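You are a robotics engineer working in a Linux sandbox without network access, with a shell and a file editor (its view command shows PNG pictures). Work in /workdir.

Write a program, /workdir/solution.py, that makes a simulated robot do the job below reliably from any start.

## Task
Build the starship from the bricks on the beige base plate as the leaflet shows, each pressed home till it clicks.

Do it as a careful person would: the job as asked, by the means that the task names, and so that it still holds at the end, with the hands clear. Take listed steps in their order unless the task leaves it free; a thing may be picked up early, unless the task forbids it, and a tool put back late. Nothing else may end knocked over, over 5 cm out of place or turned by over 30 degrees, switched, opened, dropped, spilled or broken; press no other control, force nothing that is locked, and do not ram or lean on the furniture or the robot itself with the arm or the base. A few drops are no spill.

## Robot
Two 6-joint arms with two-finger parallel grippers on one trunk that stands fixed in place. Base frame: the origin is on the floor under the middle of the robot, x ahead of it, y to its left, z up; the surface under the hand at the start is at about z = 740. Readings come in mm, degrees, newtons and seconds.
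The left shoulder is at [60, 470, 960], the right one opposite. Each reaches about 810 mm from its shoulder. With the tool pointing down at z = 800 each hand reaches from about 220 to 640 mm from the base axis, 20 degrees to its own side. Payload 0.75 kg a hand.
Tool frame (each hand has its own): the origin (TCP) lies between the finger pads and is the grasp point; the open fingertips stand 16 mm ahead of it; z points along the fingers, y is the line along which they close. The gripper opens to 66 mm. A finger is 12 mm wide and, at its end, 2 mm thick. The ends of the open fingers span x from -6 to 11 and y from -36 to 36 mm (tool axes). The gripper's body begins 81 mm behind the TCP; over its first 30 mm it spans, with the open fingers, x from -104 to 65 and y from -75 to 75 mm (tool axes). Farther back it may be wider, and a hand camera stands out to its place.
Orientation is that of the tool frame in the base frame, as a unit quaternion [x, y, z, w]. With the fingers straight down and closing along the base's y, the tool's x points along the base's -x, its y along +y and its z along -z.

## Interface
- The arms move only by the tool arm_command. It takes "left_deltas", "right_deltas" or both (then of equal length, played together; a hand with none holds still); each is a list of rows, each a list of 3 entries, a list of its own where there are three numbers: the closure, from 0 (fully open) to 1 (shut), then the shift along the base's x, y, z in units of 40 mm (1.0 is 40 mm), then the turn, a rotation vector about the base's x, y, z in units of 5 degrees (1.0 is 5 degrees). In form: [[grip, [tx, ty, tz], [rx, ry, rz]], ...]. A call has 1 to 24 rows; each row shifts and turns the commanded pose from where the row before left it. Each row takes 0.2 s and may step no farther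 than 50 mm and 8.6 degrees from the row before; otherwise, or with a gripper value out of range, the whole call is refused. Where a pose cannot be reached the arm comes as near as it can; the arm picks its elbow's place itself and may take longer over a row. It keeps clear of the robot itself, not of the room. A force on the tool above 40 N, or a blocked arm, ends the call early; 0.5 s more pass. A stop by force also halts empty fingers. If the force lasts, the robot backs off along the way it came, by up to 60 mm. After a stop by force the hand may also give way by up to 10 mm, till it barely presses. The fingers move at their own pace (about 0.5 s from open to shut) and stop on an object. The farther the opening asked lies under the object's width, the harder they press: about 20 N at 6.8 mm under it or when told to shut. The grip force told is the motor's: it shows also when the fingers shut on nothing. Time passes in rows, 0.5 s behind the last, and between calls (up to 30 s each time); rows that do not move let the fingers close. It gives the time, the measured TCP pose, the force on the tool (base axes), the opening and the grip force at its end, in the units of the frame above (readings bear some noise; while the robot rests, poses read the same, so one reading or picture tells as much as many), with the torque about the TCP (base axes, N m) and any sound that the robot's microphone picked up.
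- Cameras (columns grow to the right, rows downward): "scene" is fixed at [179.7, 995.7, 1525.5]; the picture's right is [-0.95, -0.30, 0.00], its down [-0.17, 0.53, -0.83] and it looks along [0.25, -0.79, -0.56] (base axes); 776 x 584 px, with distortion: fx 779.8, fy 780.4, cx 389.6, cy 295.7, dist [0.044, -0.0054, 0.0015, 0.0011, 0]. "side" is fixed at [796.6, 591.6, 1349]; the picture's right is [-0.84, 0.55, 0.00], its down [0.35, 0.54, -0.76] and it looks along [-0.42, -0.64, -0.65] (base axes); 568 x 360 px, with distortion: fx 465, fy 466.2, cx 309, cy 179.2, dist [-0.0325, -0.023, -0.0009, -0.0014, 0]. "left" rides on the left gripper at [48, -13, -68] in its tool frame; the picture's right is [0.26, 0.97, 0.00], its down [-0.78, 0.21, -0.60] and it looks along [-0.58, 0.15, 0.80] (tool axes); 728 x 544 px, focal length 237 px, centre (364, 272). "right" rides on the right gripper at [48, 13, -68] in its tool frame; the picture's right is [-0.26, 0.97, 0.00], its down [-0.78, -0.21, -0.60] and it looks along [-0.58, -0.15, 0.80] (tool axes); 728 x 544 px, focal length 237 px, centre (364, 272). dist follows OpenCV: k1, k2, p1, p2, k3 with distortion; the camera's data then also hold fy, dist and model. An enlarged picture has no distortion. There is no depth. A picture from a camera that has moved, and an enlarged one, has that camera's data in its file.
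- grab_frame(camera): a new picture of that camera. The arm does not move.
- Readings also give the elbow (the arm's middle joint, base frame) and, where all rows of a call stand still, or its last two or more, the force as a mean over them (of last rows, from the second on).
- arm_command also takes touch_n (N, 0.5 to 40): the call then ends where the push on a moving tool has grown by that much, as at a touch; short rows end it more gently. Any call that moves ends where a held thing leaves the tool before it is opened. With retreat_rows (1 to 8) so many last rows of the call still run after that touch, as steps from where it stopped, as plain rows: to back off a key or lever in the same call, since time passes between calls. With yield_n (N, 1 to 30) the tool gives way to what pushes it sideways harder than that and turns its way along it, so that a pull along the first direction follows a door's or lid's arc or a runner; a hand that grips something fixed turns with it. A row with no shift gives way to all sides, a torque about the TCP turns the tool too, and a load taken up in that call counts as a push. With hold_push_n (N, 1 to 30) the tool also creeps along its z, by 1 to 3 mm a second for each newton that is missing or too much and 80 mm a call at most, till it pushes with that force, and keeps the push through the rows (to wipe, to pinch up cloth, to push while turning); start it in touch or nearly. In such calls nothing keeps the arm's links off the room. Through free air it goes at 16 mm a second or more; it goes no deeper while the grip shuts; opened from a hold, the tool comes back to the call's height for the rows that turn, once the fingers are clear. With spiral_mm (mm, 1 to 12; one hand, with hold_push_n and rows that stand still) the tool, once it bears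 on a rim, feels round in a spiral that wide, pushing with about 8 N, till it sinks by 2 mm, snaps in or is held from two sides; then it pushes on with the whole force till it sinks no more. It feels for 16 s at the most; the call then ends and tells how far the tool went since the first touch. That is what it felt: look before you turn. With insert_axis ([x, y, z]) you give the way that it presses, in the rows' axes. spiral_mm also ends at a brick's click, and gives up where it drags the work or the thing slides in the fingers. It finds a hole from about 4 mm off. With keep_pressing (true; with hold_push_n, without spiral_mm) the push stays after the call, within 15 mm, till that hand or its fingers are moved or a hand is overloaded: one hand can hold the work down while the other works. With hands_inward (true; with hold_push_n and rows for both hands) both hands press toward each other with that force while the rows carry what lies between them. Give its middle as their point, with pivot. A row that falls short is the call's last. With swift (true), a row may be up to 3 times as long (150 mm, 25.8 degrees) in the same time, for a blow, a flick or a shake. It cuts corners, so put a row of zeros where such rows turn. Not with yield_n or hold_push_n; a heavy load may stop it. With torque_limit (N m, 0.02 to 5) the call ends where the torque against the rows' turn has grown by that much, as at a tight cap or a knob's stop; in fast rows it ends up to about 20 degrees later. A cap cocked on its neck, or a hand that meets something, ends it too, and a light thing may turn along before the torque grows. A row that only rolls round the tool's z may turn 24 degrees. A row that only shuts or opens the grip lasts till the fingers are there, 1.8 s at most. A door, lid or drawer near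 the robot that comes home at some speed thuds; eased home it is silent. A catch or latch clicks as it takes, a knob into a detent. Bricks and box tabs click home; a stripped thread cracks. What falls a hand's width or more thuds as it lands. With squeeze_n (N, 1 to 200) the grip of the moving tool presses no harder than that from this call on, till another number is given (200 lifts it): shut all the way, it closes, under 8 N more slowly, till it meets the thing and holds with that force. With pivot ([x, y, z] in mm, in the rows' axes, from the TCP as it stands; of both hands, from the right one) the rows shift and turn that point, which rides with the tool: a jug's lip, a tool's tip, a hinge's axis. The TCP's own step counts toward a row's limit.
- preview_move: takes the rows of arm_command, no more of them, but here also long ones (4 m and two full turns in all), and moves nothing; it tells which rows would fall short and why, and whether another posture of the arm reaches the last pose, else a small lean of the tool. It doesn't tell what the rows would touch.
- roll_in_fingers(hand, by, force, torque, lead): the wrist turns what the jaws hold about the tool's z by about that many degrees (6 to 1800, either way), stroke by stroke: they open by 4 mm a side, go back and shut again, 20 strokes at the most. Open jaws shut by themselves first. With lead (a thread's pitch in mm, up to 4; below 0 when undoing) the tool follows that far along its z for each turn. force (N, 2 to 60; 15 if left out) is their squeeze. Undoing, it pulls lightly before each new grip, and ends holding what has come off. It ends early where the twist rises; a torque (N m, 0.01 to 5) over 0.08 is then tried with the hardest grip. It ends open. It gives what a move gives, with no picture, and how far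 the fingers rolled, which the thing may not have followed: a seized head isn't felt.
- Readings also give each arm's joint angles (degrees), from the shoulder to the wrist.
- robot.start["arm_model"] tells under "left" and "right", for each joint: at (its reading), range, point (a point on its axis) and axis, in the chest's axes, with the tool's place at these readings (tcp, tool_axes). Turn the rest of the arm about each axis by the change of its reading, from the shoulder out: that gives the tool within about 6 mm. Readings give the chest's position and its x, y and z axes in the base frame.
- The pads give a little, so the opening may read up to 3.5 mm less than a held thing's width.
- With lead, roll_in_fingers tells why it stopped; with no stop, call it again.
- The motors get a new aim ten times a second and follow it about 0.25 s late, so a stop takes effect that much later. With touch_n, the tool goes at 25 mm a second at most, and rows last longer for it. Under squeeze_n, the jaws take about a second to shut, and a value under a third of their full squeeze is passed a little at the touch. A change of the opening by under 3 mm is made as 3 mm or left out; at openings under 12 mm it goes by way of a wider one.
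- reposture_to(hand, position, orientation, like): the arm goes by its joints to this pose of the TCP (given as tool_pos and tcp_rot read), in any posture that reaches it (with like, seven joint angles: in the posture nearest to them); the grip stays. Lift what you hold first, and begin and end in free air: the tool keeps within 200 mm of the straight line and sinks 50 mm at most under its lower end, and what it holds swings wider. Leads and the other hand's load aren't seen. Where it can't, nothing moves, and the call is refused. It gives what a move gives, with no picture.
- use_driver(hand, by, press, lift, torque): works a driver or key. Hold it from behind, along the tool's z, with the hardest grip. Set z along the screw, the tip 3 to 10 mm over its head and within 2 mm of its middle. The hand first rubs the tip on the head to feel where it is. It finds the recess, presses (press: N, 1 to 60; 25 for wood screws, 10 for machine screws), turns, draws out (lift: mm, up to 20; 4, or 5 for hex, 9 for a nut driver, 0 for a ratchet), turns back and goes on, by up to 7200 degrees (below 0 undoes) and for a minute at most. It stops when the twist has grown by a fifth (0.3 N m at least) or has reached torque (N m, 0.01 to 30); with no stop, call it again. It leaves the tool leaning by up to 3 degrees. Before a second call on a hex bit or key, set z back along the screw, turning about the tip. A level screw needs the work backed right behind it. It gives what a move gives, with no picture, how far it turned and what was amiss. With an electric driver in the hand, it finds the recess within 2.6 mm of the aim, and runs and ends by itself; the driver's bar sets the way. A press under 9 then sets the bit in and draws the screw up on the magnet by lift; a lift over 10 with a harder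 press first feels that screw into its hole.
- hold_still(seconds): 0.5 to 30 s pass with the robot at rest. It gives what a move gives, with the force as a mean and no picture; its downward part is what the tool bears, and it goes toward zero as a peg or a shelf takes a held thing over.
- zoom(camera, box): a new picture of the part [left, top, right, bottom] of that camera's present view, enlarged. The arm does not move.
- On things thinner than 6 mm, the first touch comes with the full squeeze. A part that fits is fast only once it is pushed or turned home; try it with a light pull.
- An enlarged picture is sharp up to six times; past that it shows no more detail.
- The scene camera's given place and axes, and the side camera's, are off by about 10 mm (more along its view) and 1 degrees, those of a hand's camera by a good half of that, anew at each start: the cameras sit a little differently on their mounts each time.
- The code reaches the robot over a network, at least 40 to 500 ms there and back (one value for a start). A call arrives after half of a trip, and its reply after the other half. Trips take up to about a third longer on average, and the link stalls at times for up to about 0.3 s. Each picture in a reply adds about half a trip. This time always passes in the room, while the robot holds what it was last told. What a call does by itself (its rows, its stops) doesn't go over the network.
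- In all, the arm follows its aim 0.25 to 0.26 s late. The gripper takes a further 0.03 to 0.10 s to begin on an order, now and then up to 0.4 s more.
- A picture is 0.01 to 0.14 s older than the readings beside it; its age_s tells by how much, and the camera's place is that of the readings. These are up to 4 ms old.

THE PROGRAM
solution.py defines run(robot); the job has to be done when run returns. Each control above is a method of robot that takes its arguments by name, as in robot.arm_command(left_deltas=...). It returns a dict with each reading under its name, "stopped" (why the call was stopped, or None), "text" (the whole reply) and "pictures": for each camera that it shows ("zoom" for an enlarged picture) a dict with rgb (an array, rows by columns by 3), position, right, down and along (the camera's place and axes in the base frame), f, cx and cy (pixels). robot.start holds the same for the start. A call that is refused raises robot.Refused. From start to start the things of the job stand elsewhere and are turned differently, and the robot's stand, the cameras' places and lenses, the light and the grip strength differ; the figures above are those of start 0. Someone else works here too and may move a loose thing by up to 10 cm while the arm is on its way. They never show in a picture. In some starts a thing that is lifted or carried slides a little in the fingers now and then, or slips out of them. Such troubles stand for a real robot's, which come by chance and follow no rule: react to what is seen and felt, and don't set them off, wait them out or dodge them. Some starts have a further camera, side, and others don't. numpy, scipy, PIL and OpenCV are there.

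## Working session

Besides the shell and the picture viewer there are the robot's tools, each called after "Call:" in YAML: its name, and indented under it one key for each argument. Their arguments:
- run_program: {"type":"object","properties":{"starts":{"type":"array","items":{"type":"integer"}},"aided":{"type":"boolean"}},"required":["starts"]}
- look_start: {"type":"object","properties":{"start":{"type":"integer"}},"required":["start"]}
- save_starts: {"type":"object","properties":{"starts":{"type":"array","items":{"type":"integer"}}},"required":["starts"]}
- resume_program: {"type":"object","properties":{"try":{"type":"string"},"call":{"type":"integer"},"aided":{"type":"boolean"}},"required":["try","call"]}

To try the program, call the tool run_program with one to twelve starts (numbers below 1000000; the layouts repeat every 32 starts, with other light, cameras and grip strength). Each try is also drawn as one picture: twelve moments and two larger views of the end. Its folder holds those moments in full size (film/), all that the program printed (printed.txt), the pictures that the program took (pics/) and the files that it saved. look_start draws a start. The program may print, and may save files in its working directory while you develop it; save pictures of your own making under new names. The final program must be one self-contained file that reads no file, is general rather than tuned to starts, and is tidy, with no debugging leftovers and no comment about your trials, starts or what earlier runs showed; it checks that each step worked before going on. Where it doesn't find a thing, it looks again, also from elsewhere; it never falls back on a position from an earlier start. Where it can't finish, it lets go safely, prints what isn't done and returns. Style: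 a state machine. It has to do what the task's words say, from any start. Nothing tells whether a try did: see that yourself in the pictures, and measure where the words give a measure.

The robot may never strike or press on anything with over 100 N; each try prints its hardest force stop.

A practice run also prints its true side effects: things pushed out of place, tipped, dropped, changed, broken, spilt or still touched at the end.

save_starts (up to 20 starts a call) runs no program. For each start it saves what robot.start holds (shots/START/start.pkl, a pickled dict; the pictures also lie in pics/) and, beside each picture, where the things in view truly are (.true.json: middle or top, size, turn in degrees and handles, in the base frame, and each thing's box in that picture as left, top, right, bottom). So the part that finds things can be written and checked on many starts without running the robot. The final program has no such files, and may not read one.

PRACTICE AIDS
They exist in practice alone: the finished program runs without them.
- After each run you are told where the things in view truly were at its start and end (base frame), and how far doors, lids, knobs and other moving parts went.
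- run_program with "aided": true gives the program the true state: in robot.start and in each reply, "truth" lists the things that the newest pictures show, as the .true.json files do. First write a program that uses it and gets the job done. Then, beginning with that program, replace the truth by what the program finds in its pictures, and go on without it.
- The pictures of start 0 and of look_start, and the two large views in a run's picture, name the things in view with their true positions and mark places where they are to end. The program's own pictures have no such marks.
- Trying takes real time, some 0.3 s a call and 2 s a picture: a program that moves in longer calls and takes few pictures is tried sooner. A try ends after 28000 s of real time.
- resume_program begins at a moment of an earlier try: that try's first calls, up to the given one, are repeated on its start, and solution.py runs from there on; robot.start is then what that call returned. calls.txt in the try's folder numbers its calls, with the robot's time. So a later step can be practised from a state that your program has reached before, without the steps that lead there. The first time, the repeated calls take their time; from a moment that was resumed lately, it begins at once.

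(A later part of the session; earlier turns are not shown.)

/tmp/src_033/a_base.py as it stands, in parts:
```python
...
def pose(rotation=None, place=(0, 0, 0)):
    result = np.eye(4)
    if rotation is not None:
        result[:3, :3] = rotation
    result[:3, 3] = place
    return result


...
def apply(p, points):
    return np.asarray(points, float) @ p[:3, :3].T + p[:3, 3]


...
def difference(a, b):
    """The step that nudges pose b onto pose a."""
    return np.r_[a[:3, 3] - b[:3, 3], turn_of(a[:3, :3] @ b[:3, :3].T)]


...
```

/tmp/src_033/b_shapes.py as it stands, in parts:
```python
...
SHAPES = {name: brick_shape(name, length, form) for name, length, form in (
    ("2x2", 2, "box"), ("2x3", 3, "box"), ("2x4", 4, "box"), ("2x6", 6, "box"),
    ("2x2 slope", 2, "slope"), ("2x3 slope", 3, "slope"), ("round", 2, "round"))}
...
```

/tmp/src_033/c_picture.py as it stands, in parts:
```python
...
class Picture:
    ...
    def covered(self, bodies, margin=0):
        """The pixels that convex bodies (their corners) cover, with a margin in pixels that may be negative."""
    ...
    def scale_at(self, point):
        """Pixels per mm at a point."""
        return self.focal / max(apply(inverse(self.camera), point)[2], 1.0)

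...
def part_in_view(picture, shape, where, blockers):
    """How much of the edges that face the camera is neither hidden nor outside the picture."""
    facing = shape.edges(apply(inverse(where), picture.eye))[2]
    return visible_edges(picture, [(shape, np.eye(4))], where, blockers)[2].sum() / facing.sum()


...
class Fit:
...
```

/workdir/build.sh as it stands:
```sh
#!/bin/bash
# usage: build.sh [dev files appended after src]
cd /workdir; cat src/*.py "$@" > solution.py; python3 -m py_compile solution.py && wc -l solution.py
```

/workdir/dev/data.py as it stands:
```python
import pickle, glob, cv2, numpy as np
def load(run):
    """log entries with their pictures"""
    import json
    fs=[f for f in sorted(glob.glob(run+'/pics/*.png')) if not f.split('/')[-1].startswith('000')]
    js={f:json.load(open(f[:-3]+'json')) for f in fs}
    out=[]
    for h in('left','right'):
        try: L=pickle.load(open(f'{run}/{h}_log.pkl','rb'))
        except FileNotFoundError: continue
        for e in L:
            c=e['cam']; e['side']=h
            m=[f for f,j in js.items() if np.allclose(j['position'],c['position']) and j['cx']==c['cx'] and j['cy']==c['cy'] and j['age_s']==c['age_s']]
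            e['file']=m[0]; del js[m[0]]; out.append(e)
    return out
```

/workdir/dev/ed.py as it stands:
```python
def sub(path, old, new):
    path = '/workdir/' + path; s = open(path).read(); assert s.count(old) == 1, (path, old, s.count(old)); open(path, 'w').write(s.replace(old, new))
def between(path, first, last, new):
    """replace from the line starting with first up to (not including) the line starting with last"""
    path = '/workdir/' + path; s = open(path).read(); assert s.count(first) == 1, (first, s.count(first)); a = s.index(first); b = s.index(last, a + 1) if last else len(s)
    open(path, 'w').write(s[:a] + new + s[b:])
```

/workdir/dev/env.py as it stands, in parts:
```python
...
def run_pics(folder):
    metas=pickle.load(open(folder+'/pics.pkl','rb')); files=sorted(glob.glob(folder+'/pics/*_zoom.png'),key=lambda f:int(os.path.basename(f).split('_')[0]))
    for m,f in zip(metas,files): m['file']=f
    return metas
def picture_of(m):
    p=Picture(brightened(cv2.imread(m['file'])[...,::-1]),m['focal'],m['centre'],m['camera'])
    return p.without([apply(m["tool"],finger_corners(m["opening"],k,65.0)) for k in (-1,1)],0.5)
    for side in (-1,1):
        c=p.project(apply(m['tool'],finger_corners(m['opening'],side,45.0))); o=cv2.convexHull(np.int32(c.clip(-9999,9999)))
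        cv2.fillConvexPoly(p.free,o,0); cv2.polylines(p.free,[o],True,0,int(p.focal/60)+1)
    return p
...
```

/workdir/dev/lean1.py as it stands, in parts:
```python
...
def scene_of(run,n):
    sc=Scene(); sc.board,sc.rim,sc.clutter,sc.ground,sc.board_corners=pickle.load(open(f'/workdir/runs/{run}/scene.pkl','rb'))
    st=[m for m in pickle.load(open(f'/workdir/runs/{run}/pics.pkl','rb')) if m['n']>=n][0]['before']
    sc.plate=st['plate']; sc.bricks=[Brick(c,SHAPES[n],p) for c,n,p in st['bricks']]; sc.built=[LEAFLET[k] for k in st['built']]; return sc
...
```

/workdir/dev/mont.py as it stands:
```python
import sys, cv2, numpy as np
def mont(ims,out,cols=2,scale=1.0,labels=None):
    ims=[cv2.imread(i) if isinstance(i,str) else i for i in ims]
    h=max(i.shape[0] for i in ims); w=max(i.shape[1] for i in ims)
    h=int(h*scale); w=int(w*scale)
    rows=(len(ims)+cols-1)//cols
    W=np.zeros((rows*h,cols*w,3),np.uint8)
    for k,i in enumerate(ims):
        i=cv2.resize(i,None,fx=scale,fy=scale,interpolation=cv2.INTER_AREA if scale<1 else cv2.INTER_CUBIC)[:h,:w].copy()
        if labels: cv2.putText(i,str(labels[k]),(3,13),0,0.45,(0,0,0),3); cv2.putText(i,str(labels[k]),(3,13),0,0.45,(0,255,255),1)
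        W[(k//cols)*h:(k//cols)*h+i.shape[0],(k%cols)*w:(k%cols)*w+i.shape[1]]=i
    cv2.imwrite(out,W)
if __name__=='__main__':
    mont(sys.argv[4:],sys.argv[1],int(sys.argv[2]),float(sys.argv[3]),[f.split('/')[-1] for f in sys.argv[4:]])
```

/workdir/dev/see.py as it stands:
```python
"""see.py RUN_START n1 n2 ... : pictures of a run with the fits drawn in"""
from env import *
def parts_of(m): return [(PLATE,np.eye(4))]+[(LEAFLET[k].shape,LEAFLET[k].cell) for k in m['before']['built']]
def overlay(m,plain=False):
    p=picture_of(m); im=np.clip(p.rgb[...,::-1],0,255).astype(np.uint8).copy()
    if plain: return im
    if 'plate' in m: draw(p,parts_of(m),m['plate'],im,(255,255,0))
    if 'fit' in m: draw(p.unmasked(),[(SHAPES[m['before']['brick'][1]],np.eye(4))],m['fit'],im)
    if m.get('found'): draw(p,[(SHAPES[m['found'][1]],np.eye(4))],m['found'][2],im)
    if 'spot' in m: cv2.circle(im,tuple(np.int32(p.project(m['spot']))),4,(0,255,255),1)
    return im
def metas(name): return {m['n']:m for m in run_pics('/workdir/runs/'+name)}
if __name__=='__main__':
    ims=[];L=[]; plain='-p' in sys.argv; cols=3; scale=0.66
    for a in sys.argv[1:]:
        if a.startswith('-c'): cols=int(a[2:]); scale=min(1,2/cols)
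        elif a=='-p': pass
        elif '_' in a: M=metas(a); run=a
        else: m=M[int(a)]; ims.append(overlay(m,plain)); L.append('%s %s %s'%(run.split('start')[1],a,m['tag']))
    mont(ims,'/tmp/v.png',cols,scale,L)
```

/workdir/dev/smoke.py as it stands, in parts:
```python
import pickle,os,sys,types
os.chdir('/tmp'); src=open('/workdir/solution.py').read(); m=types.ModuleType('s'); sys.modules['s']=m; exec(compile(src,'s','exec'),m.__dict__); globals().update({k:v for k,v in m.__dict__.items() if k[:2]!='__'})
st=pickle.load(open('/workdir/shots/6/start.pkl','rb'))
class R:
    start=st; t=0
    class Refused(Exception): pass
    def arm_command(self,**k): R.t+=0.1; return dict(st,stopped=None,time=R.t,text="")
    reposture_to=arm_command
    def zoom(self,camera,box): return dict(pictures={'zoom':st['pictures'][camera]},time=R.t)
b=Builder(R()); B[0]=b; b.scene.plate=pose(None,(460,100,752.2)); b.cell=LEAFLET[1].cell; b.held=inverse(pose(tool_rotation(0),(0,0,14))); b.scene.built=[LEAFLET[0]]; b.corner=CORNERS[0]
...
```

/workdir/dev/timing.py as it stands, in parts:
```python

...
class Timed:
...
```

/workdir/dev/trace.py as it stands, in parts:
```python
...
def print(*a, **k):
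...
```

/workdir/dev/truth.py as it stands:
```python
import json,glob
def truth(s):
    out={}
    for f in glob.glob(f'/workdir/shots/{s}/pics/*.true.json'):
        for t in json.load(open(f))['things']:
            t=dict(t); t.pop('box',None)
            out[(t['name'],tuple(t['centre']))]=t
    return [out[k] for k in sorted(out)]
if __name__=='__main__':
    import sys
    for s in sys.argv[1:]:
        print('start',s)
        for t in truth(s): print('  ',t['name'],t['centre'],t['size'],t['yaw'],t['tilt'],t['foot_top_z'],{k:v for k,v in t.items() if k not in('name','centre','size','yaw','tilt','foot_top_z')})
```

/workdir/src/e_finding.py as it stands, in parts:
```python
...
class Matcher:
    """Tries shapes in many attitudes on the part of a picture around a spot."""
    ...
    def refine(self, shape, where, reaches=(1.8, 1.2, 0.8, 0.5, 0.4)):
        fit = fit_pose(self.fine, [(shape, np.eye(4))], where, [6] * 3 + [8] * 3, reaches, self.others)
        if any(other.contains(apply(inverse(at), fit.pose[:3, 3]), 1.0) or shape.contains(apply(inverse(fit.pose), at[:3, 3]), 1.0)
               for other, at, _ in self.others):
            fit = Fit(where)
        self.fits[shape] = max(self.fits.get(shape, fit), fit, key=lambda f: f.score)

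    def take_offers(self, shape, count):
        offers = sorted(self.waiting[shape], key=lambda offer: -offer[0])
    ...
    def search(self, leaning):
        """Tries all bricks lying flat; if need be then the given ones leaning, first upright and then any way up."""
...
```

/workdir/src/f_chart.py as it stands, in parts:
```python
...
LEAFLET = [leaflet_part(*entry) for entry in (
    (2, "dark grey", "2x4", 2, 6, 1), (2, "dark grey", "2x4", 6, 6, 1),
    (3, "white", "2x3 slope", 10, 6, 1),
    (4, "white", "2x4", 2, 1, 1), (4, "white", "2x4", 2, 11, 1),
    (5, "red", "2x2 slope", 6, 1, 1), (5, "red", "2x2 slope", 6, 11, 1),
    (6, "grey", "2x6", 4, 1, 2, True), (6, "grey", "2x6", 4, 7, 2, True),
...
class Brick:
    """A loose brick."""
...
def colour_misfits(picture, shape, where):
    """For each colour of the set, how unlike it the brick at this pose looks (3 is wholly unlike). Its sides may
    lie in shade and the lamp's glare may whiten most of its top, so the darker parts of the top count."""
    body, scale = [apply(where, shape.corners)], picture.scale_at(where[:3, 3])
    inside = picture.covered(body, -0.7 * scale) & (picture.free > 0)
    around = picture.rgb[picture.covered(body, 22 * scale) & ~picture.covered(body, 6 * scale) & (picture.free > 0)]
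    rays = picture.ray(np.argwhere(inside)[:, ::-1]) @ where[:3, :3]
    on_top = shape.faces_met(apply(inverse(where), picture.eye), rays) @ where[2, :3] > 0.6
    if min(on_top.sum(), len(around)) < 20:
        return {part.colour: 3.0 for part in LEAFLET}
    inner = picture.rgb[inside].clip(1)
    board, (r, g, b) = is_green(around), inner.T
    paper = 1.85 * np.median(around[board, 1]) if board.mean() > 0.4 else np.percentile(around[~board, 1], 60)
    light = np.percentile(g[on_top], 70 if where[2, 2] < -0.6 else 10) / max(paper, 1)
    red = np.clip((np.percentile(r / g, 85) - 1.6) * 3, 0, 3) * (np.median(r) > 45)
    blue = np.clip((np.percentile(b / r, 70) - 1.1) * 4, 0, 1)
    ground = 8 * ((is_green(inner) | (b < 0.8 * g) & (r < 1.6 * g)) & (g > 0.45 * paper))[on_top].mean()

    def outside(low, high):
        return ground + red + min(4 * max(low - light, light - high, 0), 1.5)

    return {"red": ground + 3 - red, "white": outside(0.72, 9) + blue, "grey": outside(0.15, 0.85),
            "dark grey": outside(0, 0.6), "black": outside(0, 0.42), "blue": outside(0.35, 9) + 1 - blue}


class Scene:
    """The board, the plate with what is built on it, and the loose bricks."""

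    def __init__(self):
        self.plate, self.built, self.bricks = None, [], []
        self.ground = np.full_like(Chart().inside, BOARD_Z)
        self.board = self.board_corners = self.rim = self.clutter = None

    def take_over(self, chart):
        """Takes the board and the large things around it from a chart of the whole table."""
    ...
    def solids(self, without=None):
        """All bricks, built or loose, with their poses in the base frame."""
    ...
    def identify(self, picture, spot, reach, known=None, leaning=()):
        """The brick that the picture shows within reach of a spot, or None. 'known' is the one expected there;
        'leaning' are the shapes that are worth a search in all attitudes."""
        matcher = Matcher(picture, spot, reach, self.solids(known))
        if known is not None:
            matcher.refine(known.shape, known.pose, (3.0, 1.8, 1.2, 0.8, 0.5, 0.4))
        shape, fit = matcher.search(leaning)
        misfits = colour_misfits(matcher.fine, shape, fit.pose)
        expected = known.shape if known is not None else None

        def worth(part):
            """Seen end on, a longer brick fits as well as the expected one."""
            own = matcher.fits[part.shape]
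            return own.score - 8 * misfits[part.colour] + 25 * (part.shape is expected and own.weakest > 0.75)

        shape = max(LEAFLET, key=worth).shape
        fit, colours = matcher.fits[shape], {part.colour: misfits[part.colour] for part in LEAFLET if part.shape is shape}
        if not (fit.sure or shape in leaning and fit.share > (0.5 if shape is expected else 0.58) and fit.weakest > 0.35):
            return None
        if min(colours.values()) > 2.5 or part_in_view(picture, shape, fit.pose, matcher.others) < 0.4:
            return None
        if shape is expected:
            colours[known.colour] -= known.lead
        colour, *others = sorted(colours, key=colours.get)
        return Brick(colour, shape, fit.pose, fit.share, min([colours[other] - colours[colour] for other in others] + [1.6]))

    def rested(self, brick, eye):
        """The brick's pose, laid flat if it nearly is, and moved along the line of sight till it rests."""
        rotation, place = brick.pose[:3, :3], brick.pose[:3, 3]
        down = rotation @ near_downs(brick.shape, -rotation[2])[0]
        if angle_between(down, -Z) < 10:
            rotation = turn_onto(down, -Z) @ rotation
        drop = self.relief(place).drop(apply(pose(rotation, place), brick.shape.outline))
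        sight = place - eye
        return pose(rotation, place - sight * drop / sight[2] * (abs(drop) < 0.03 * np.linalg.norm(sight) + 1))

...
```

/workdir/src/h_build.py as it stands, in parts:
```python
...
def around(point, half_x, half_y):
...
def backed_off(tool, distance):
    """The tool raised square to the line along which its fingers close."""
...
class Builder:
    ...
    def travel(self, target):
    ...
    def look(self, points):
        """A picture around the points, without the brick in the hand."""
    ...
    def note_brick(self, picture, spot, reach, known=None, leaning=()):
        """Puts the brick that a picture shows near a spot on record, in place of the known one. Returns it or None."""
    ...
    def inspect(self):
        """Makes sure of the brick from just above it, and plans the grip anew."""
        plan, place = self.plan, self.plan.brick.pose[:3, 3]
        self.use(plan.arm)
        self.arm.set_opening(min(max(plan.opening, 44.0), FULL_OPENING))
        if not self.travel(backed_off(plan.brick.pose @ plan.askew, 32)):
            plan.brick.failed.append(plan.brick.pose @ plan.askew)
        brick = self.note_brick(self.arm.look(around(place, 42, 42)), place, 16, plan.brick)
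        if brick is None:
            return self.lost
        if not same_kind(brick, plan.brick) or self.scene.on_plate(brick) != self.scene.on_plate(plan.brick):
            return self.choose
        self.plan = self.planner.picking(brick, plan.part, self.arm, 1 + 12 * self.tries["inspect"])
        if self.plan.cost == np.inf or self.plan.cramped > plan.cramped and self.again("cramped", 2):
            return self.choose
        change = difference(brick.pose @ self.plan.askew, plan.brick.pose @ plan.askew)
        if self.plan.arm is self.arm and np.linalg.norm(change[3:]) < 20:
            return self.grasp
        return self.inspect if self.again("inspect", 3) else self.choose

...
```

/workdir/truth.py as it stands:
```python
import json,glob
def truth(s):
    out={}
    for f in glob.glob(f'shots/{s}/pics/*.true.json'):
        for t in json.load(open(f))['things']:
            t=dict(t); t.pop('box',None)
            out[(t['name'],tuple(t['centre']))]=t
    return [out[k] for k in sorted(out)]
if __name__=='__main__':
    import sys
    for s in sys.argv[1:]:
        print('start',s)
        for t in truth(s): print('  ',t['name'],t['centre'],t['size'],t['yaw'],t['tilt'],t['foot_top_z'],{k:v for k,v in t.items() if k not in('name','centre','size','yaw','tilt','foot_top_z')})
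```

```bash
cd /workdir; grep -n "LOST\| id \|INSPECT\|GRASP\|SET_DOWN" runs/034_start11/log.txt | sed -n 24,80p | cut -c1-170; echo; grep -n -B6 -A8 "STOPPED" runs/034_start26/log.txt | cut -c1-200
```

```text
55:[95]    id 95 [347. 217. 746.] red 2x2 slope 0.89 [ 1.2 -1.  -0.6] down [ 0.  0. -1.] 1.7s
57:[99]    id 99 [ 374. -311.  746.] white 2x3 slope 0.69 [0.9 4.3 6.1] down [-1. -0.  0.] 7.3s
59:[101]    id 101 [ 403. -425.  746.] white 2x4 0.84 [12.7  3.4  5.5] down [-0.2 -0.3 -0.9] 2.5s
63:[101] INSPECT t=239 white 2x3 slope for None at [ 375. -307.  752.]: right cost 15.1 tilt 5 heading 11 twist 0 opening 24
64:[103]    id 103 [ 375. -307.  752.] none 5.1s
65:[103] LOST t=245 
68:[107]    id 107 [ 375. -307.  746.] white 2x3 slope 0.73 [-0.2  0.   6.4] down [-1.  0.  0.] 1.3s
70:[107] INSPECT t=259 white 2x3 slope for None at [ 375. -307.  752.]: right cost 15.1 tilt 4 heading 11 twist 0 opening 24
71:[109]    id 109 [ 375. -307.  752.] none 4.6s
72:[109] LOST t=263 
76:[113]    id 113 [ 375. -307.  746.] white 2x3 slope 0.72 [ 0.1 -0.   6.4] down [-1.  0.  0.] 1.5s
78:[113] INSPECT t=276 white 2x3 slope for None at [ 375. -307.  752.]: right cost 15.1 tilt 5 heading 11 twist 0 opening 24
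79:[115]    id 115 [ 375. -307.  752.] none 4.6s
80:[115] LOST t=281 
83:[119]    id 119 [ 375. -307.  746.] white 2x3 slope 0.72 [0.1 0.2 6.5] down [-1.  0.  0.] 1.4s
85:[119] INSPECT t=294 white 2x3 slope for None at [ 375. -307.  752.]: right cost 15.1 tilt 5 heading 11 twist 0 opening 24
86:[121]    id 121 [ 375. -307.  752.] none 4.1s
87:[121] LOST t=299 
90:[125]    id 125 [ 375. -307.  746.] white 2x3 slope 0.72 [-0.1  0.   6.7] down [-1.  0.  0.] 1.3s
92:[125] INSPECT t=311 white 2x3 slope for None at [ 375. -307.  752.]: right cost 15.1 tilt 5 heading 11 twist 0 opening 24
93:[127]    id 127 [ 375. -307.  752.] none 4.0s
94:[127] LOST t=316 
98:[131]    id 131 [ 375. -307.  746.] white 2x3 slope 0.75 [-0.  -0.4  6.7] down [-1.  0.  0.] 2.0s
100:[131] INSPECT t=328 white 2x3 slope for None at [ 375. -307.  752.]: right cost 15.1 tilt 5 heading 11 twist 0 opening 24
101:[133]    id 133 [ 375. -307.  752.] none 4.2s
102:[133] LOST t=333 
106:[137]    id 137 [ 375. -307.  746.] white 2x3 slope 0.75 [ 0.1 -0.1  6.3] down [-1.  0.  0.] 2.0s
108:[137] INSPECT t=345 white 2x3 slope for None at [ 375. -307.  752.]: right cost 15.1 tilt 5 heading 11 twist 0 opening 24
109:[139]    id 139 [ 375. -307.  752.] white 2x3 slope 0.66 [-0.5  0.8  0.6] down [-1. -0.  0.] 4.0s
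110:[139] GRASP t=351 white 2x3 slope for None at [ 375. -306.  752.]: right cost 15.2 tilt 5 heading 11 twist 0 opening 24 corr [-0.3 -0.   0.6]
115:[150] SET_DOWN t=369 
118:[155]    id 155 [ 431. -211.  754.] white 2x3 slope 0.75 [ 3.2 -3.9  0.1] down [ 0.  0. -1.] 1.7s
120:[155] INSPECT t=380 white 2x4 for None at [ 416. -421.  751.]: right cost 8.7 tilt 5 heading 36 twist 0 opening 24
121:[157]    id 157 [ 416. -421.  751.] white 2x4 0.75 [-1.  -1.   0.7] down [-0.2 -0.3 -0.9] 1.1s
122:[157] GRASP t=387 white 2x4 for None at [ 415. -422.  751.]: right cost 8.7 tilt 3 heading 36 twist 0 opening 24 corr [-0.2 -0.5  1. ]
127:[168] SET_DOWN t=402 
130:[173]    id 173 [ 501. -234.  754.] white 2x4 0.79 [ 0.2 -0.3  0.2] down [-0.  0. -1.] 1.2s
132:[173] INSPECT t=413 red 2x2 slope for None at [353.  36. 745.]: left cost 23.4 tilt 34 heading -14 twist 0 opening 24
133:[177]    id 177 [353.  36. 745.] red 2x2 slope 0.92 [ 1.8 -0.8 -1. ] down [-0.  0. -1.] 1.2s
134:[177] GRASP t=425 red 2x2 slope for None at [354.  35. 745.]: left cost 23.4 tilt 35 heading -14 twist 0 opening 24 corr [ 1.1 -0.2 -1. ]
139:[188] SET_DOWN t=440 
142:[193]    id 193 [432.  76. 757.] white 2x2 slope 0.89 [ 1.6  0.5 -1.7] down [-0. -1.  0.] 1.1s
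144:[193] INSPECT t=452 white 2x2 slope for None at [433.  77. 757.]: left cost 21.0 tilt -30 heading 66 twist 0 opening 24
145:[195]    id 195 [433.  77. 757.] white 2x2 slope 0.99 [-0.1  0.2 -1.1] down [-0. -1. -0.] 1.0s
146:[195] GRASP t=456 white 2x2 slope for None at [433.  77. 757.]: left cost 21.0 tilt -29 heading 66 twist 0 opening 24 corr [-0.1  0.  -1.1]
151:[205] SET_DOWN t=470 
154:[211]    id 211 [431. -19. 754.] red 2x2 slope 0.88 [-2.9  2.2  0.1] down [-0.  0. -1.] 1.3s
156:[211] INSPECT t=484 red 2x2 slope for None at [428. -17. 754.]: left cost 24.0 tilt 30 heading -41 twist 0 opening 24
157:[213]    id 213 [428. -17. 754.] red 2x2 slope 0.87 [ 0.3 -0.2  0.1] down [-0.  0. -1.] 1.3s
158:[213] GRASP t=489 red 2x2 slope for None at [428. -17. 754.]: left cost 24.0 tilt 29 heading -41 twist 0 opening 24 corr [-0.   0.   0.1]
163:[223] SET_DOWN t=503 
166:[229]    id 229 [431.  88. 757.] white 2x2 slope 0.96 [ 0.4  2.  -2. ] down [-0.  -1.   0.1] 1.2s
168:[229] INSPECT t=516 white 2x2 slope for None at [431.  90. 757.]: left cost 20.9 tilt -30 heading 62 twist 0 opening 24
169:[231]    id 231 [431.  90. 757.] white 2x2 slope 0.99 [ 0.7  0.7 -1.2] down [-0. -1. -0.] 1.0s
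170:[231] GRASP t=520 white 2x2 slope for None at [432.  91. 757.]: left cost 20.9 tilt -29 heading 62 twist 0 opening 24 corr [-0.1  0.  -1.2]
175:[241] SET_DOWN t=535 
178:[247]    id 247 [432.  76. 754.] red 2x2 slope 0.84 [-2.7  4.8  0.5] down [-0.  0. -1.] 1.2s

85-[144]    settle True 1 [ 1.1 -0.5  0.4 -1.4  0.2  1.1]
86-[145]    close 6 15.3 7.4 t=349.5 width 15.8 axis [ 0. -1.  0.]
87-[146]    close 200 14.6 32.7 t=350.8 width 15.8 axis [ 0. -1.  0.]
88-[148]    hold True 0.75 [-0.  -0.1 -0.2  0.9 -1.4 -0.5] y -0.13 w 14.6 32.9
89-[148] SET_DOWN t=353 
90-[148]    setting_down 10.2 [551. 135. 771.] tilt 20 heading -45
91:[149]      STOPPED stopped in row 14 (left hand): the held thing left the tool; the commanded pose is now the measured one
92-[149]      text stopped in row 14 (left hand): the held thing left the tool; the commanded pose is now the measured one
93-[149] DROPPED t=358 
94-[151] LOST t=362 
95-[151] SURVEY t=362 [ 1.1  0.4  0.1 -4.  -1.8  0.4] [-1.3  0.2 -0.3  3.3 -1.1  3.2]
96-[152]      resync
97-[155] IDENTIFY t=367 
98-[157]    id 157 [541. 285. 754.] white 2x3 slope 0.78 [-9.1 -3.4 -2. ] down [ 0. -0. -1.] 1.4s
99-[157] CHOOSE t=372 lean [('grey 2x6', array([ 395., -270.,  752.]), array([-0.2, -0.3, -0.9])), ('white 2x4', array([ 543., -278.,  751.]), array([-0.4, -0. , -0.9]))] 2
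```

```bash
cd /workdir/dev; python3 see.py -c4 -p 034_start11 99 103 107 139 193 195 229 211; grep -n "LOST" ../runs/034_start15/log.txt; grep -B3 -A8 LOST ../runs/034_start15/log.txt | cut -c1-170
```

```text
133:[206] LOST t=371 
[204] CHOOSE t=366 lean [] 0
[204] INSPECT t=366 red 2x2 slope for None at [393.  46. 754.]: right cost 23.0 tilt 35 heading 105 twist 0 opening 24
[206]    id 206 [393.  46. 754.] none 1.1s
[206] LOST t=371 
[206] SURVEY t=371 [ 1.5  0.3 -0.6 -4.3  1.1  2.9] [ 1.4  0.3 -0.2 -2.8 -0.9  2.5]
[207]      travel miss [-2.3 -1.8 -6.6 -0.2  1.  -0.2] joints [ 15. -19. 124.   3.  75.  14.]
[210] IDENTIFY t=382 
[212]    id 212 [393.  46. 754.] none 1.0s
[214]    id 214 [470.  61. 754.] red 2x2 slope 0.86 [-4.  -0.6  1.3] down [ 0. -0. -1.] 1.4s
[214] CHOOSE t=389 lean [] 0
[214] INSPECT t=389 red 2x2 slope for None at [467.  60. 754.]: left cost 23.0 tilt 35 heading -74 twist 0 opening 24
[216]    id 216 [467.  60. 754.] red 2x2 slope 0.87 [0.4 0.9 0.6] down [-0. -0. -1.] 1.3s
```

View /tmp/v.png

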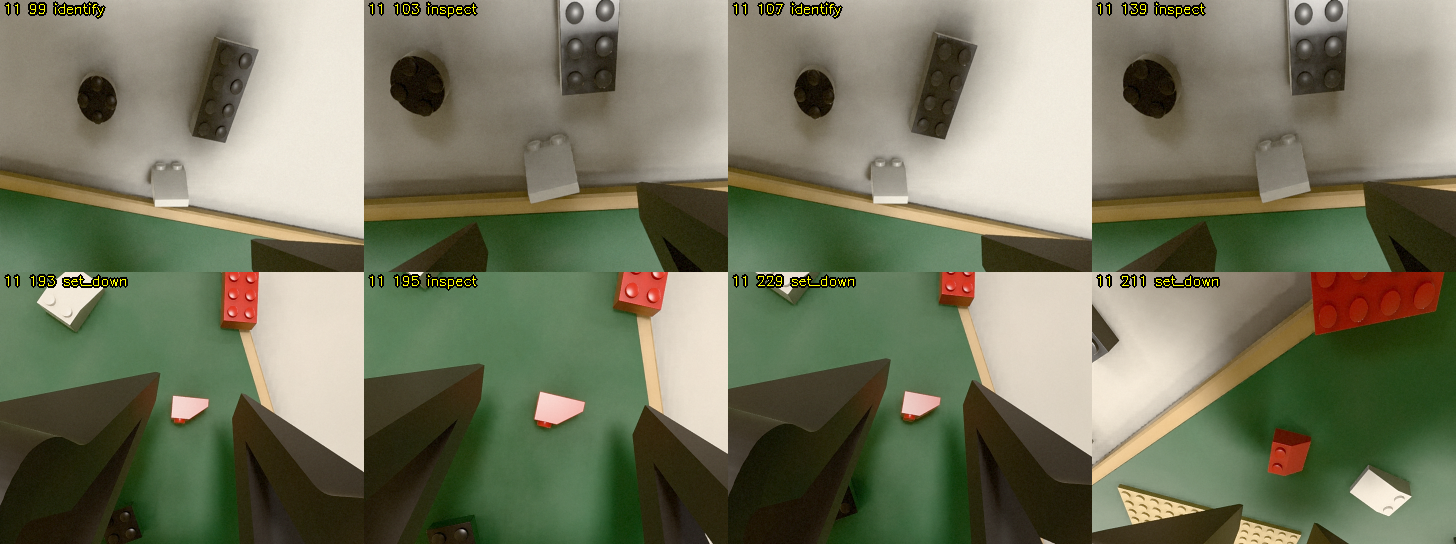

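```bash
cd /workdir/dev; cat > /tmp/id6.py <<'E'
import sys; sys.path.insert(0,'/workdir/dev')
from see import *
from lean1 import scene_of
for folder in sorted(glob.glob('/workdir/runs/03[2-4]*')):
    run=os.path.basename(folder)
    if not os.path.exists(folder+'/scene.pkl'): continue
    for n,m in metas(run).items():
        if m['tag'] in('inspect','set_down','missed') and 'spot' in m and not m['found']:
            p=picture_of(m); sc=scene_of(run,n)
            c,s,P=m['before']['brick']; known=next((b for b in sc.bricks if np.allclose(b.pose,P)),Brick(c,SHAPES[s],P))
            mt=Matcher(p,m['spot'],m['reach'],sc.solids(known)); mt.refine(known.shape, known.pose, (3.0, 1.8, 1.2, 0.8, 0.5, 0.4)); f0=mt.fits[known.shape]; sh,ft=mt.search([known.shape]); f=mt.fits[known.shape]
            print(run,n,m['tag'],c,s,'| first %.0f %.2f %.2f d %.1f'%(f0.score,f0.share,f0.weakest,np.linalg.norm(f0.pose[:3,3]-P[:3,3])),'| own %.0f %.2f %.2f d %.1f'%(f.score,f.share,f.weakest,np.linalg.norm(f.pose[:3,3]-P[:3,3])),'| lead',sh.name,'%.0f %.2f %.2f'%(ft.score,ft.share,ft.weakest),'mis %.1f'%colour_misfits(mt.fine,known.shape,f.pose)[c], 'view %.2f'%part_in_view(p,known.shape,f.pose,mt.others))
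E
python3 /tmp/id6.py
```

```text
032_start0 1135 set_down blue 2x2 slope | first -48 0.04 0.04 d 0.4 | own -13 0.27 0.05 d 28.4 | lead 2x2 slope -13 0.27 0.05 mis 8.5 view 0.59
032_start21 179 inspect dark grey 2x4 | first -117 0.05 0.05 d 0.6 | own -39 0.09 0.05 d 18.1 | lead round -27 0.10 0.06 mis 1.0 view 1.00
032_start21 1147 inspect black round | first -4 0.47 0.51 d 2.1 | own -3 0.48 0.53 d 2.3 | lead round -3 0.48 0.53 mis 0.0 view 1.00
032_start41 198 inspect white 2x3 slope | first -70 0.06 0.05 d 0.7 | own -45 0.07 0.07 d 20.0 | lead round -27 0.09 0.08 mis 0.0 view 1.00
032_start41 1202 set_down red 2x2 slope | first -36 0.13 0.02 d 0.6 | own 23 0.88 0.89 d 19.5 | lead 2x2 slope 23 0.88 0.89 mis 3.0 view 1.00
032_start43 547 inspect grey 2x6 | first -136 0.07 0.04 d 0.7 | own -51 0.16 0.16 d 15.9 | lead round -20 0.19 0.07 mis 0.6 view 1.00
032_start44 1273 set_down red 2x2 slope | first -46 0.04 0.03 d 0.7 | own -6 0.43 0.02 d 24.9 | lead 2x2 slope -6 0.43 0.02 mis 9.6 view 1.00
032_start44 1303 set_down red 2x2 slope | first -47 0.04 0.03 d 0.5 | own 9 0.61 0.23 d 27.3 | lead 2x6 34 0.77 0.27 mis 3.0 view 1.00
032_start47 168 inspect dark grey 2x4 | first -114 0.07 0.07 d 0.8 | own -39 0.13 0.08 d 19.8 | lead round -25 0.13 0.09 mis 7.9 view 1.00
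032_start54 95 inspect dark grey 2x4 | first -91 0.10 0.07 d 2.2 | own -11 0.32 0.04 d 19.4 | lead 2x6 -4 0.46 0.05 mis 5.1 view 1.00
033_start0 203 inspect white 2x3 slope | first -52 0.04 0.04 d 0.6 | own -21 0.04 0.03 d 18.0 | lead round -15 0.05 0.05 mis 7.9 view 0.33
033_start11 225 set_down red 2x2 slope | first 17 0.73 0.64 d 4.1 | own 20 0.74 0.90 d 2.6 | lead 2x6 40 0.77 0.88 mis 0.0 view 1.00
033_start4 128 inspect red 2x2 slope | first 22 0.69 0.53 d 1.0 | own 32 0.71 0.19 d 18.1 | lead 2x6 100 0.76 0.18 mis 7.1 view 1.00
033_start4 162 missed white 2x3 slope | first -62 0.06 0.04 d 2.0 | own -50 0.27 0.07 d 19.4 | lead round -23 0.16 0.12 mis 0.0 view 1.00
034_start11 103 inspect white 2x3 slope | first 19 0.66 0.57 d 0.4 | own 33 0.69 0.02 d 17.6 | lead 2x3 slope 33 0.69 0.02 mis 7.0 view 0.96
034_start11 109 inspect white 2x3 slope | first 18 0.66 0.58 d 0.5 | own 27 0.65 0.04 d 16.9 | lead 2x3 slope 27 0.65 0.04 mis 6.8 view 0.94
034_start11 115 inspect white 2x3 slope | first 19 0.66 0.58 d 0.3 | own 38 0.72 0.03 d 16.7 | lead 2x3 slope 38 0.72 0.03 mis 6.9 view 0.94
034_start11 121 inspect white 2x3 slope | first 16 0.64 0.59 d 0.8 | own 21 0.62 0.02 d 18.6 | lead 2x3 slope 21 0.62 0.02 mis 6.8 view 0.86
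034_start11 127 inspect white 2x3 slope | first 19 0.67 0.61 d 0.5 | own 35 0.71 0.06 d 16.7 | lead 2x4 45 0.67 0.32 mis 7.0 view 0.93
034_start11 133 inspect white 2x3 slope | first 20 0.67 0.57 d 0.6 | own 31 0.67 0.35 d 10.5 | lead 2x3 slope 31 0.67 0.35 mis 5.1 view 1.00
034_start15 206 inspect red 2x2 slope | first -55 0.07 0.07 d 1.0 | own -25 0.08 0.04 d 19.7 | lead 2x2 slope -25 0.08 0.04 mis 3.0 view 1.00
```

```bash
cd /workdir/dev; cat > col8.py <<'E'
from env import *
rows={}
for folder in sorted(glob.glob('/workdir/runs/03[2-4]*')):
    if not os.path.exists(folder+'/pics.pkl'): continue
    for m in run_pics(folder):
        f=m.get('found')
        if not f or 'file' not in m: continue
        picture=picture_of(m); shape=SHAPES[f[1]]; where=f[2]
        body, scale = [apply(where, shape.corners)], picture.scale_at(where[:3, 3])
        inside = picture.covered(body, -0.7 * scale) & (picture.free > 0)
        r,g,b=picture.rgb[inside].clip(1).T
        rows.setdefault(f[0],[]).append((np.percentile(r*b/g**2,85),np.percentile(r/g,85),np.median(r),os.path.basename(folder),m['n'],f[1]))
for c,v in rows.items():
    v.sort(); print(c,len(v),np.percentile([x[0] for x in v],(0,1,5,50,95,99,100)))
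    for x in (v[:6] if c=='red' else v[-8:] if c=='white' else v[-3:]): print('    %.2f %.2f %.0f %s %d %s'%x)
E
python3 col8.py
```

```text
dark grey 134 [0.77 0.83 0.93 1.05 1.26 1.62 1.93]
    1.62 1.05 69 032_start45 81 2x4
    1.62 1.05 71 034_start45 80 2x4
    1.93 2.01 233 034_start18 83 2x4
white 590 [0.89 0.94 0.95 1.   1.02 1.23 1.42]
    1.23 1.28 247 034_start11 195 2x2 slope
    1.23 1.28 236 034_start11 229 2x2 slope
    1.24 1.24 255 034_start15 272 2x2 slope
    1.26 1.31 249 034_start11 231 2x2 slope
    1.33 1.35 249 034_start15 233 2x2 slope
    1.36 1.37 234 034_start15 235 2x2 slope
    1.40 1.42 239 034_start45 259 2x2 slope
    1.42 1.41 247 034_start22 137 2x2 slope
grey 138 [0.94 0.96 0.98 1.02 1.06 1.13 1.13]
    1.12 1.01 54 034_start45 183 2x6
    1.13 1.03 76 032_start45 63 2x6
    1.13 1.03 76 034_start45 63 2x6
red 556 [  1.07   1.35   1.78   2.56   6.94  84.05 100.05]
    1.07 1.08 255 032_start47 1049 2x2 slope
    1.17 4.92 120 033_start17 171 2x2 slope
    1.19 3.52 153 033_start17 293 2x2 slope
    1.32 1.37 254 032_start47 1068 2x2 slope
    1.34 4.12 118 033_start11 189 2x2 slope
    1.35 4.58 157 033_start11 348 2x2 slope
black 177 [0.64 0.66 0.74 1.04 1.37 1.79 2.16]
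    1.76 1.62 28 032_start54 63 round
    1.88 1.62 9 032_start21 1125 round
    2.16 2.48 21 032_start21 1153 round
blue 125 [0.74 0.75 0.76 0.91 1.   1.01 1.02]
    1.01 0.93 151 033_start27 145 2x2 slope
    1.01 0.92 145 033_start27 429 2x2 slope
    1.02 0.95 154 032_start21 1275 2x2 slope
```

```bash
cd /workdir/dev; cat >> col8.py <<'E'
print('white', [(round(float(x[0]),2),int(x[2]),x[3][:3]+'_'+x[3][9:],x[4]) for x in rows['white'] if 1.035<x[0]<1.23])
for c in ('grey','dark grey','black'): print(c, [(round(float(x[0]),2),int(x[2]),x[3][:3]+'_'+x[3][9:],x[4]) for x in rows[c] if 1.08<x[0] and x[2]>90])
E
python3 col8.py | tail -4; python3 see.py -c4 -p 034_start18 83 032_start47 1049 1068 032_start41 1202; grep -n "SEARCH\|home" ../runs/034_start*/log.txt | cut -c1-150
```

```text
white [(1.04, 248, '032_21', 119), (1.04, 151, '032_21', 328), (1.05, 184, '032_21', 115), (1.05, 204, '032_21', 1421), (1.05, 179, '032_21', 821), (1.05, 190, '032_21', 396), (1.05, 187, '032_21', 411), (1.05, 165, '032_21', 836), (1.06, 153, '032_21', 343), (1.17, 244, '034_11', 193), (1.23, 247, '034_11', 195)]
grey [(1.09, 91, '032_21', 727)]
dark grey [(1.08, 100, '034_4', 185), (1.93, 232, '034_18', 83)]
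black [(1.11, 102, '033_27', 90), (1.13, 114, '032_21', 1109), (1.22, 103, '033_27', 62)]
../runs/034_start0/log.txt:65:[106]    home [0. 0. 0. 0. 0. 0.] cost 0.5 missing []
../runs/034_start11/log.txt:61:[101]    home [0. 0. 0. 0. 0. 0.] cost 0.6 missing []
../runs/034_start15/log.txt:68:[103]    home [-17. -17.   0.   0.   0.   0.] cost 1.9 missing []
../runs/034_start18/log.txt:64:[108]    home [-17. -17.   0.   0.   0. -15.] cost 5.7 missing []
../runs/034_start22/log.txt:61:[96]    home [0. 0. 0. 0. 0. 0.] cost 3.0 missing []
../runs/034_start26/log.txt:68:[114]    home [0. 0. 0. 0. 0. 0.] cost 1.2 missing []
../runs/034_start28/log.txt:59:[96]    home [-17. -17.   0.   0.   0.   0.] cost 3.8 missing []
../runs/034_start4/log.txt:61:[98]    home [-17. -17.   0.   0.   0.   0.] cost 2.7 missing []
../runs/034_start44/log.txt:64:[105]    home [0. 0. 0. 0. 0. 0.] cost 1.3 missing []
../runs/034_start45/log.txt:65:[106]    home [0. 0. 0. 0. 0. 0.] cost 2.1 missing []
```

View /tmp/v.png

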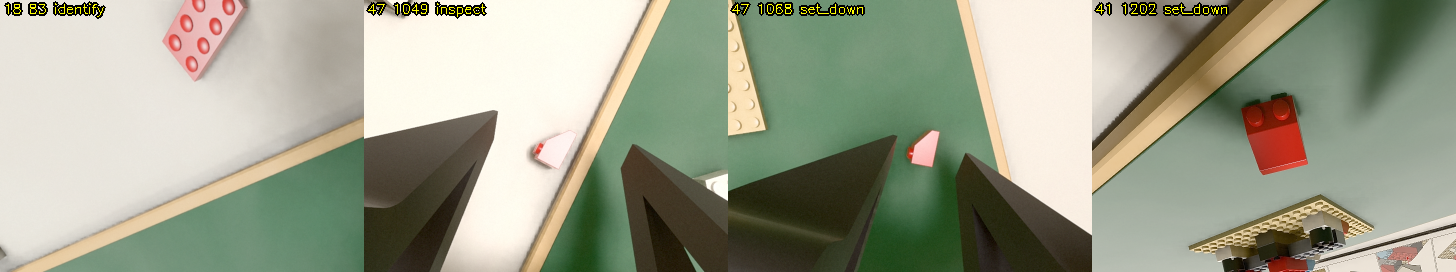

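```bash
cd /workdir; cat > /tmp/e2.py <<'E'
import sys; sys.path.insert(0,'/workdir/dev')
from ed import *
sub('src/f_chart.py','''    red = np.clip((np.percentile(r / g, 85) - 1.6) * 3, 0, 3) * (np.median(r) > 45)
''','''    pink = (np.percentile(r * b / g ** 2, 85) - 1.07) * 16 * (np.median(r) > 150)
    red = np.clip(max((np.percentile(r / g, 85) - 1.6) * 3 * (np.median(r) > 45), pink), 0, 3)
''')
sub('src/f_chart.py','''class Scene:
''','''def colour_of(shape, misfits, known):
    """The colour that fits best, and its lead. What was seen before counts too, as glare can whiten any colour."""
    colours = {part.colour: misfits[part.colour] for part in LEAFLET if part.shape is shape}
    if known is not None and known.shape is shape:
        if known.lead > 1 and min(colours, key=colours.get) == "white":
            return known.colour, known.lead
        colours[known.colour] -= known.lead
    best, *others = sorted(colours, key=colours.get)
    return best, min([colours[other] - colours[best] for other in others] + [1.6])


class Scene:
''')
between('src/f_chart.py','        matcher = Matcher(picture, spot, reach, self.solids(known))','    def rested(self','''        matcher, expected = Matcher(picture, spot, reach, self.solids(known)), known and known.shape
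        unmoved = matcher.refine(expected, known.pose, (3.0, 1.8, 1.2, 0.8, 0.5, 0.4)) if known else Fit(spot)
        (shape, fit), fits = matcher.search(leaning), matcher.fits
        if not fit.sure and unmoved.share > 0.55 and unmoved.weakest > max(fit.weakest, 0.45):
            shape, fit, fits = expected, unmoved, {expected: unmoved}
        misfits = colour_misfits(matcher.fine, shape, fit.pose)

        def worth(part):
            """Seen end on, a longer brick fits as well as the expected one."""
            own = fits[part.shape]
            return own.score - 8 * misfits[part.colour] + 25 * (part.shape is expected and own.weakest > 0.75)

        kind = max((part for part in LEAFLET if part.shape in fits), key=worth)
        shape, fit = kind.shape, fits[kind.shape]
        if not (fit.sure or shape in leaning and fit.share > (0.5 if shape is expected else 0.58) and fit.weakest > 0.35):
            return None
        if misfits[kind.colour] > 2.5 or part_in_view(picture, shape, fit.pose, matcher.others) < 0.4:
            return None
        colour, lead = colour_of(shape, misfits, known)
        return Brick(colour, shape, fit.pose, fit.share, lead)

''')
sub('src/e_finding.py','''        self.fits[shape] = max(self.fits.get(shape, fit), fit, key=lambda f: f.score)
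''','''        self.fits[shape] = max(self.fits.get(shape, fit), fit, key=lambda f: f.score)
        return fit
''')
sub('src/h_build.py','''        if known is not None:
            brick.moves, brick.failed = known.moves, known.failed
''','''        if known or self.plan and np.linalg.norm(difference(brick.pose, self.plan.brick.pose)[:3]) < 8:
            brick.moves, brick.failed = self.plan.brick.moves, self.plan.brick.failed
''')
sub('src/h_build.py','''        if not self.travel(backed_off(plan.brick.pose @ plan.askew, 32)):
            plan.brick.failed.append(plan.brick.pose @ plan.askew)
        brick = self.note_brick(self.arm.look(around(place, 42, 42)), place, 16, plan.brick)
        if brick is None:
''','''        arrived = self.travel(backed_off(plan.brick.pose @ plan.askew, 32))
        brick = self.note_brick(self.arm.look(around(place, 42, 42)), place, 16, plan.brick)
        if brick is None or not arrived:
            plan.brick.failed.append(plan.brick.pose @ plan.askew)
        if brick is None:
''')
E
python3 /tmp/e2.py; grep -n "note_brick(" src/h_build.py; cd dev; cat > /tmp/id7.py <<'E'
import sys; sys.path.insert(0,'/workdir/dev')
from see import *
from lean1 import scene_of
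cases=[('034_start11',n) for n in (103,109,115,121,127,133,193,195,229)]+[('033_start4',128),('033_start11',225),('033_start15',210),('033_start26',263),('033_start2',296),('033_start15',104),('033_start28',113),('032_start47',1049),('032_start21',1147),('032_start21',179),('034_start15',206)]
for run,n in cases:
    m=metas(run)[n]; p=picture_of(m); sc=scene_of(run,n)
    c,s,P=m['before']['brick']; known=next((b for b in sc.bricks if np.allclose(b.pose,P)),Brick(c,SHAPES[s],P)); known.lead=1.2
    r=sc.identify(p,m['spot'],m['reach'],known,[known.shape]); print(run,n,c,s,'->',r and (r.colour,r.shape.name,round(float(r.share),2),round(float(r.lead),2),(r.pose[:3,3]-P[:3,3]).round(1)))
E
python3 /tmp/id7.py
```

```text
230:    def note_brick(self, picture, spot, reach, known=None, leaning=()):
251:        found = self.note_brick(self.arm.look(around(place, 50, 50)), place, 20, brick)
266:                brick = self.note_brick(picture, spot, 20)
342:                self.note_brick(self.arm.look(around(spot, 50, 50)), spot, 20, leaning=scene.missing())
404:        brick = self.note_brick(self.arm.look(around(place, 42, 42)), place, 16, plan.brick)
034_start11 103 white 2x3 slope -> ('white', '2x3 slope', 0.66, 1.2, array([-0.1,  0.2,  0.3]))
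034_start11 109 white 2x3 slope -> ('white', '2x3 slope', 0.66, 1.2, array([-0.2,  0.2,  0.4]))
034_start11 115 white 2x3 slope -> ('white', '2x3 slope', 0.66, 1.2, array([0. , 0.3, 0.2]))
034_start11 121 white 2x3 slope -> ('white', '2x3 slope', 0.64, 1.2, array([-0.5,  0.1,  0.6]))
034_start11 127 white 2x3 slope -> ('white', '2x3 slope', 0.67, 1.2, array([-0.3,  0. ,  0.4]))
034_start11 133 white 2x3 slope -> ('white', '2x3 slope', 0.67, 1.2, array([-0.5,  0.3,  0.2]))
034_start11 193 red 2x2 slope -> ('red', '2x2 slope', 0.89, 1.44, array([ 1.6,  0.5, -1.7]))
034_start11 195 white 2x2 slope -> ('red', '2x2 slope', 0.99, 0.85, array([-0.1,  0.2, -1.1]))
034_start11 229 red 2x2 slope -> ('red', '2x2 slope', 0.96, 1.6, array([ 0.4,  2. , -2. ]))
033_start4 128 red 2x2 slope -> ('red', '2x2 slope', 0.69, 1.6, array([-0.6, -0.8, -0.1]))
033_start11 225 red 2x2 slope -> ('red', '2x2 slope', 0.74, 1.6, array([ 0. ,  2.5, -0.4]))
033_start15 210 red 2x2 slope -> ('red', '2x2 slope', 0.92, 1.6, array([-6.4, -2.4, -1.1]))
033_start26 263 red 2x2 slope -> ('red', '2x2 slope', 0.97, 1.6, array([-1.2, -1.8, -2.1]))
033_start2 296 white 2x3 slope -> ('white', '2x3 slope', 0.84, 1.2, array([-4.2, -3.4, -0.6]))
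033_start15 104 white 2x4 -> ('white', '2x4', 0.86, 0.68, array([-1.2,  0.7,  0.4]))
033_start28 113 white 2x4 -> ('white', '2x4', 0.78, 0.64, array([-1.4, -1.5, -0.6]))
032_start47 1049 red 2x2 slope -> ('red', '2x2 slope', 0.8, 1.2, array([-0.8,  1.2, -3.2]))
032_start21 1147 black round -> None
032_start21 179 dark grey 2x4 -> None
034_start15 206 red 2x2 slope -> None
```

```bash
cd /workdir; cp -r src /tmp/src_035; ./build.sh dev/snap.py dev/trace.py dev/guard.py dev/timing.py && cd dev && python3 smoke.py 2>&1 | tail -3; cat guard.py; df -h /workdir | tail -1; du -sh ../runs
```

```text
2679 solution.py
[11]    id 11 [450. 250. 752.] none 0.7s
[11] CHOOSE t=0 built 1, loose 0 drift [0. 0. 0.]


# ---- development only: abort guards ----
TIME_LIMIT = 3600
PROGRESS = [0, 0]
@wrap_(Builder, 'find_plate')
def _(inner, self):
    r = inner(self)
    if r is None: raise RuntimeError('plate lost')
    return r
@wrap_(Builder, 'again')
def _(inner, self, name, limit):
    t, n = self.arm.reply['time'], len(self.scene.built)
    if n > PROGRESS[0]: PROGRESS[:] = n, t
    if t - PROGRESS[1] > (520 if n else 950): raise RuntimeError('no progress')
    return inner(self, name, limit)
/dev/vda        252G   12G   70G  15% /
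9.3G	../runs
```

```bash
cd /workdir; sed -i 's/(520 if n else 950)/(800 if n else 1100)/' dev/guard.py; ./build.sh dev/snap.py dev/trace.py dev/guard.py dev/timing.py
```

```text
2679 solution.py
```

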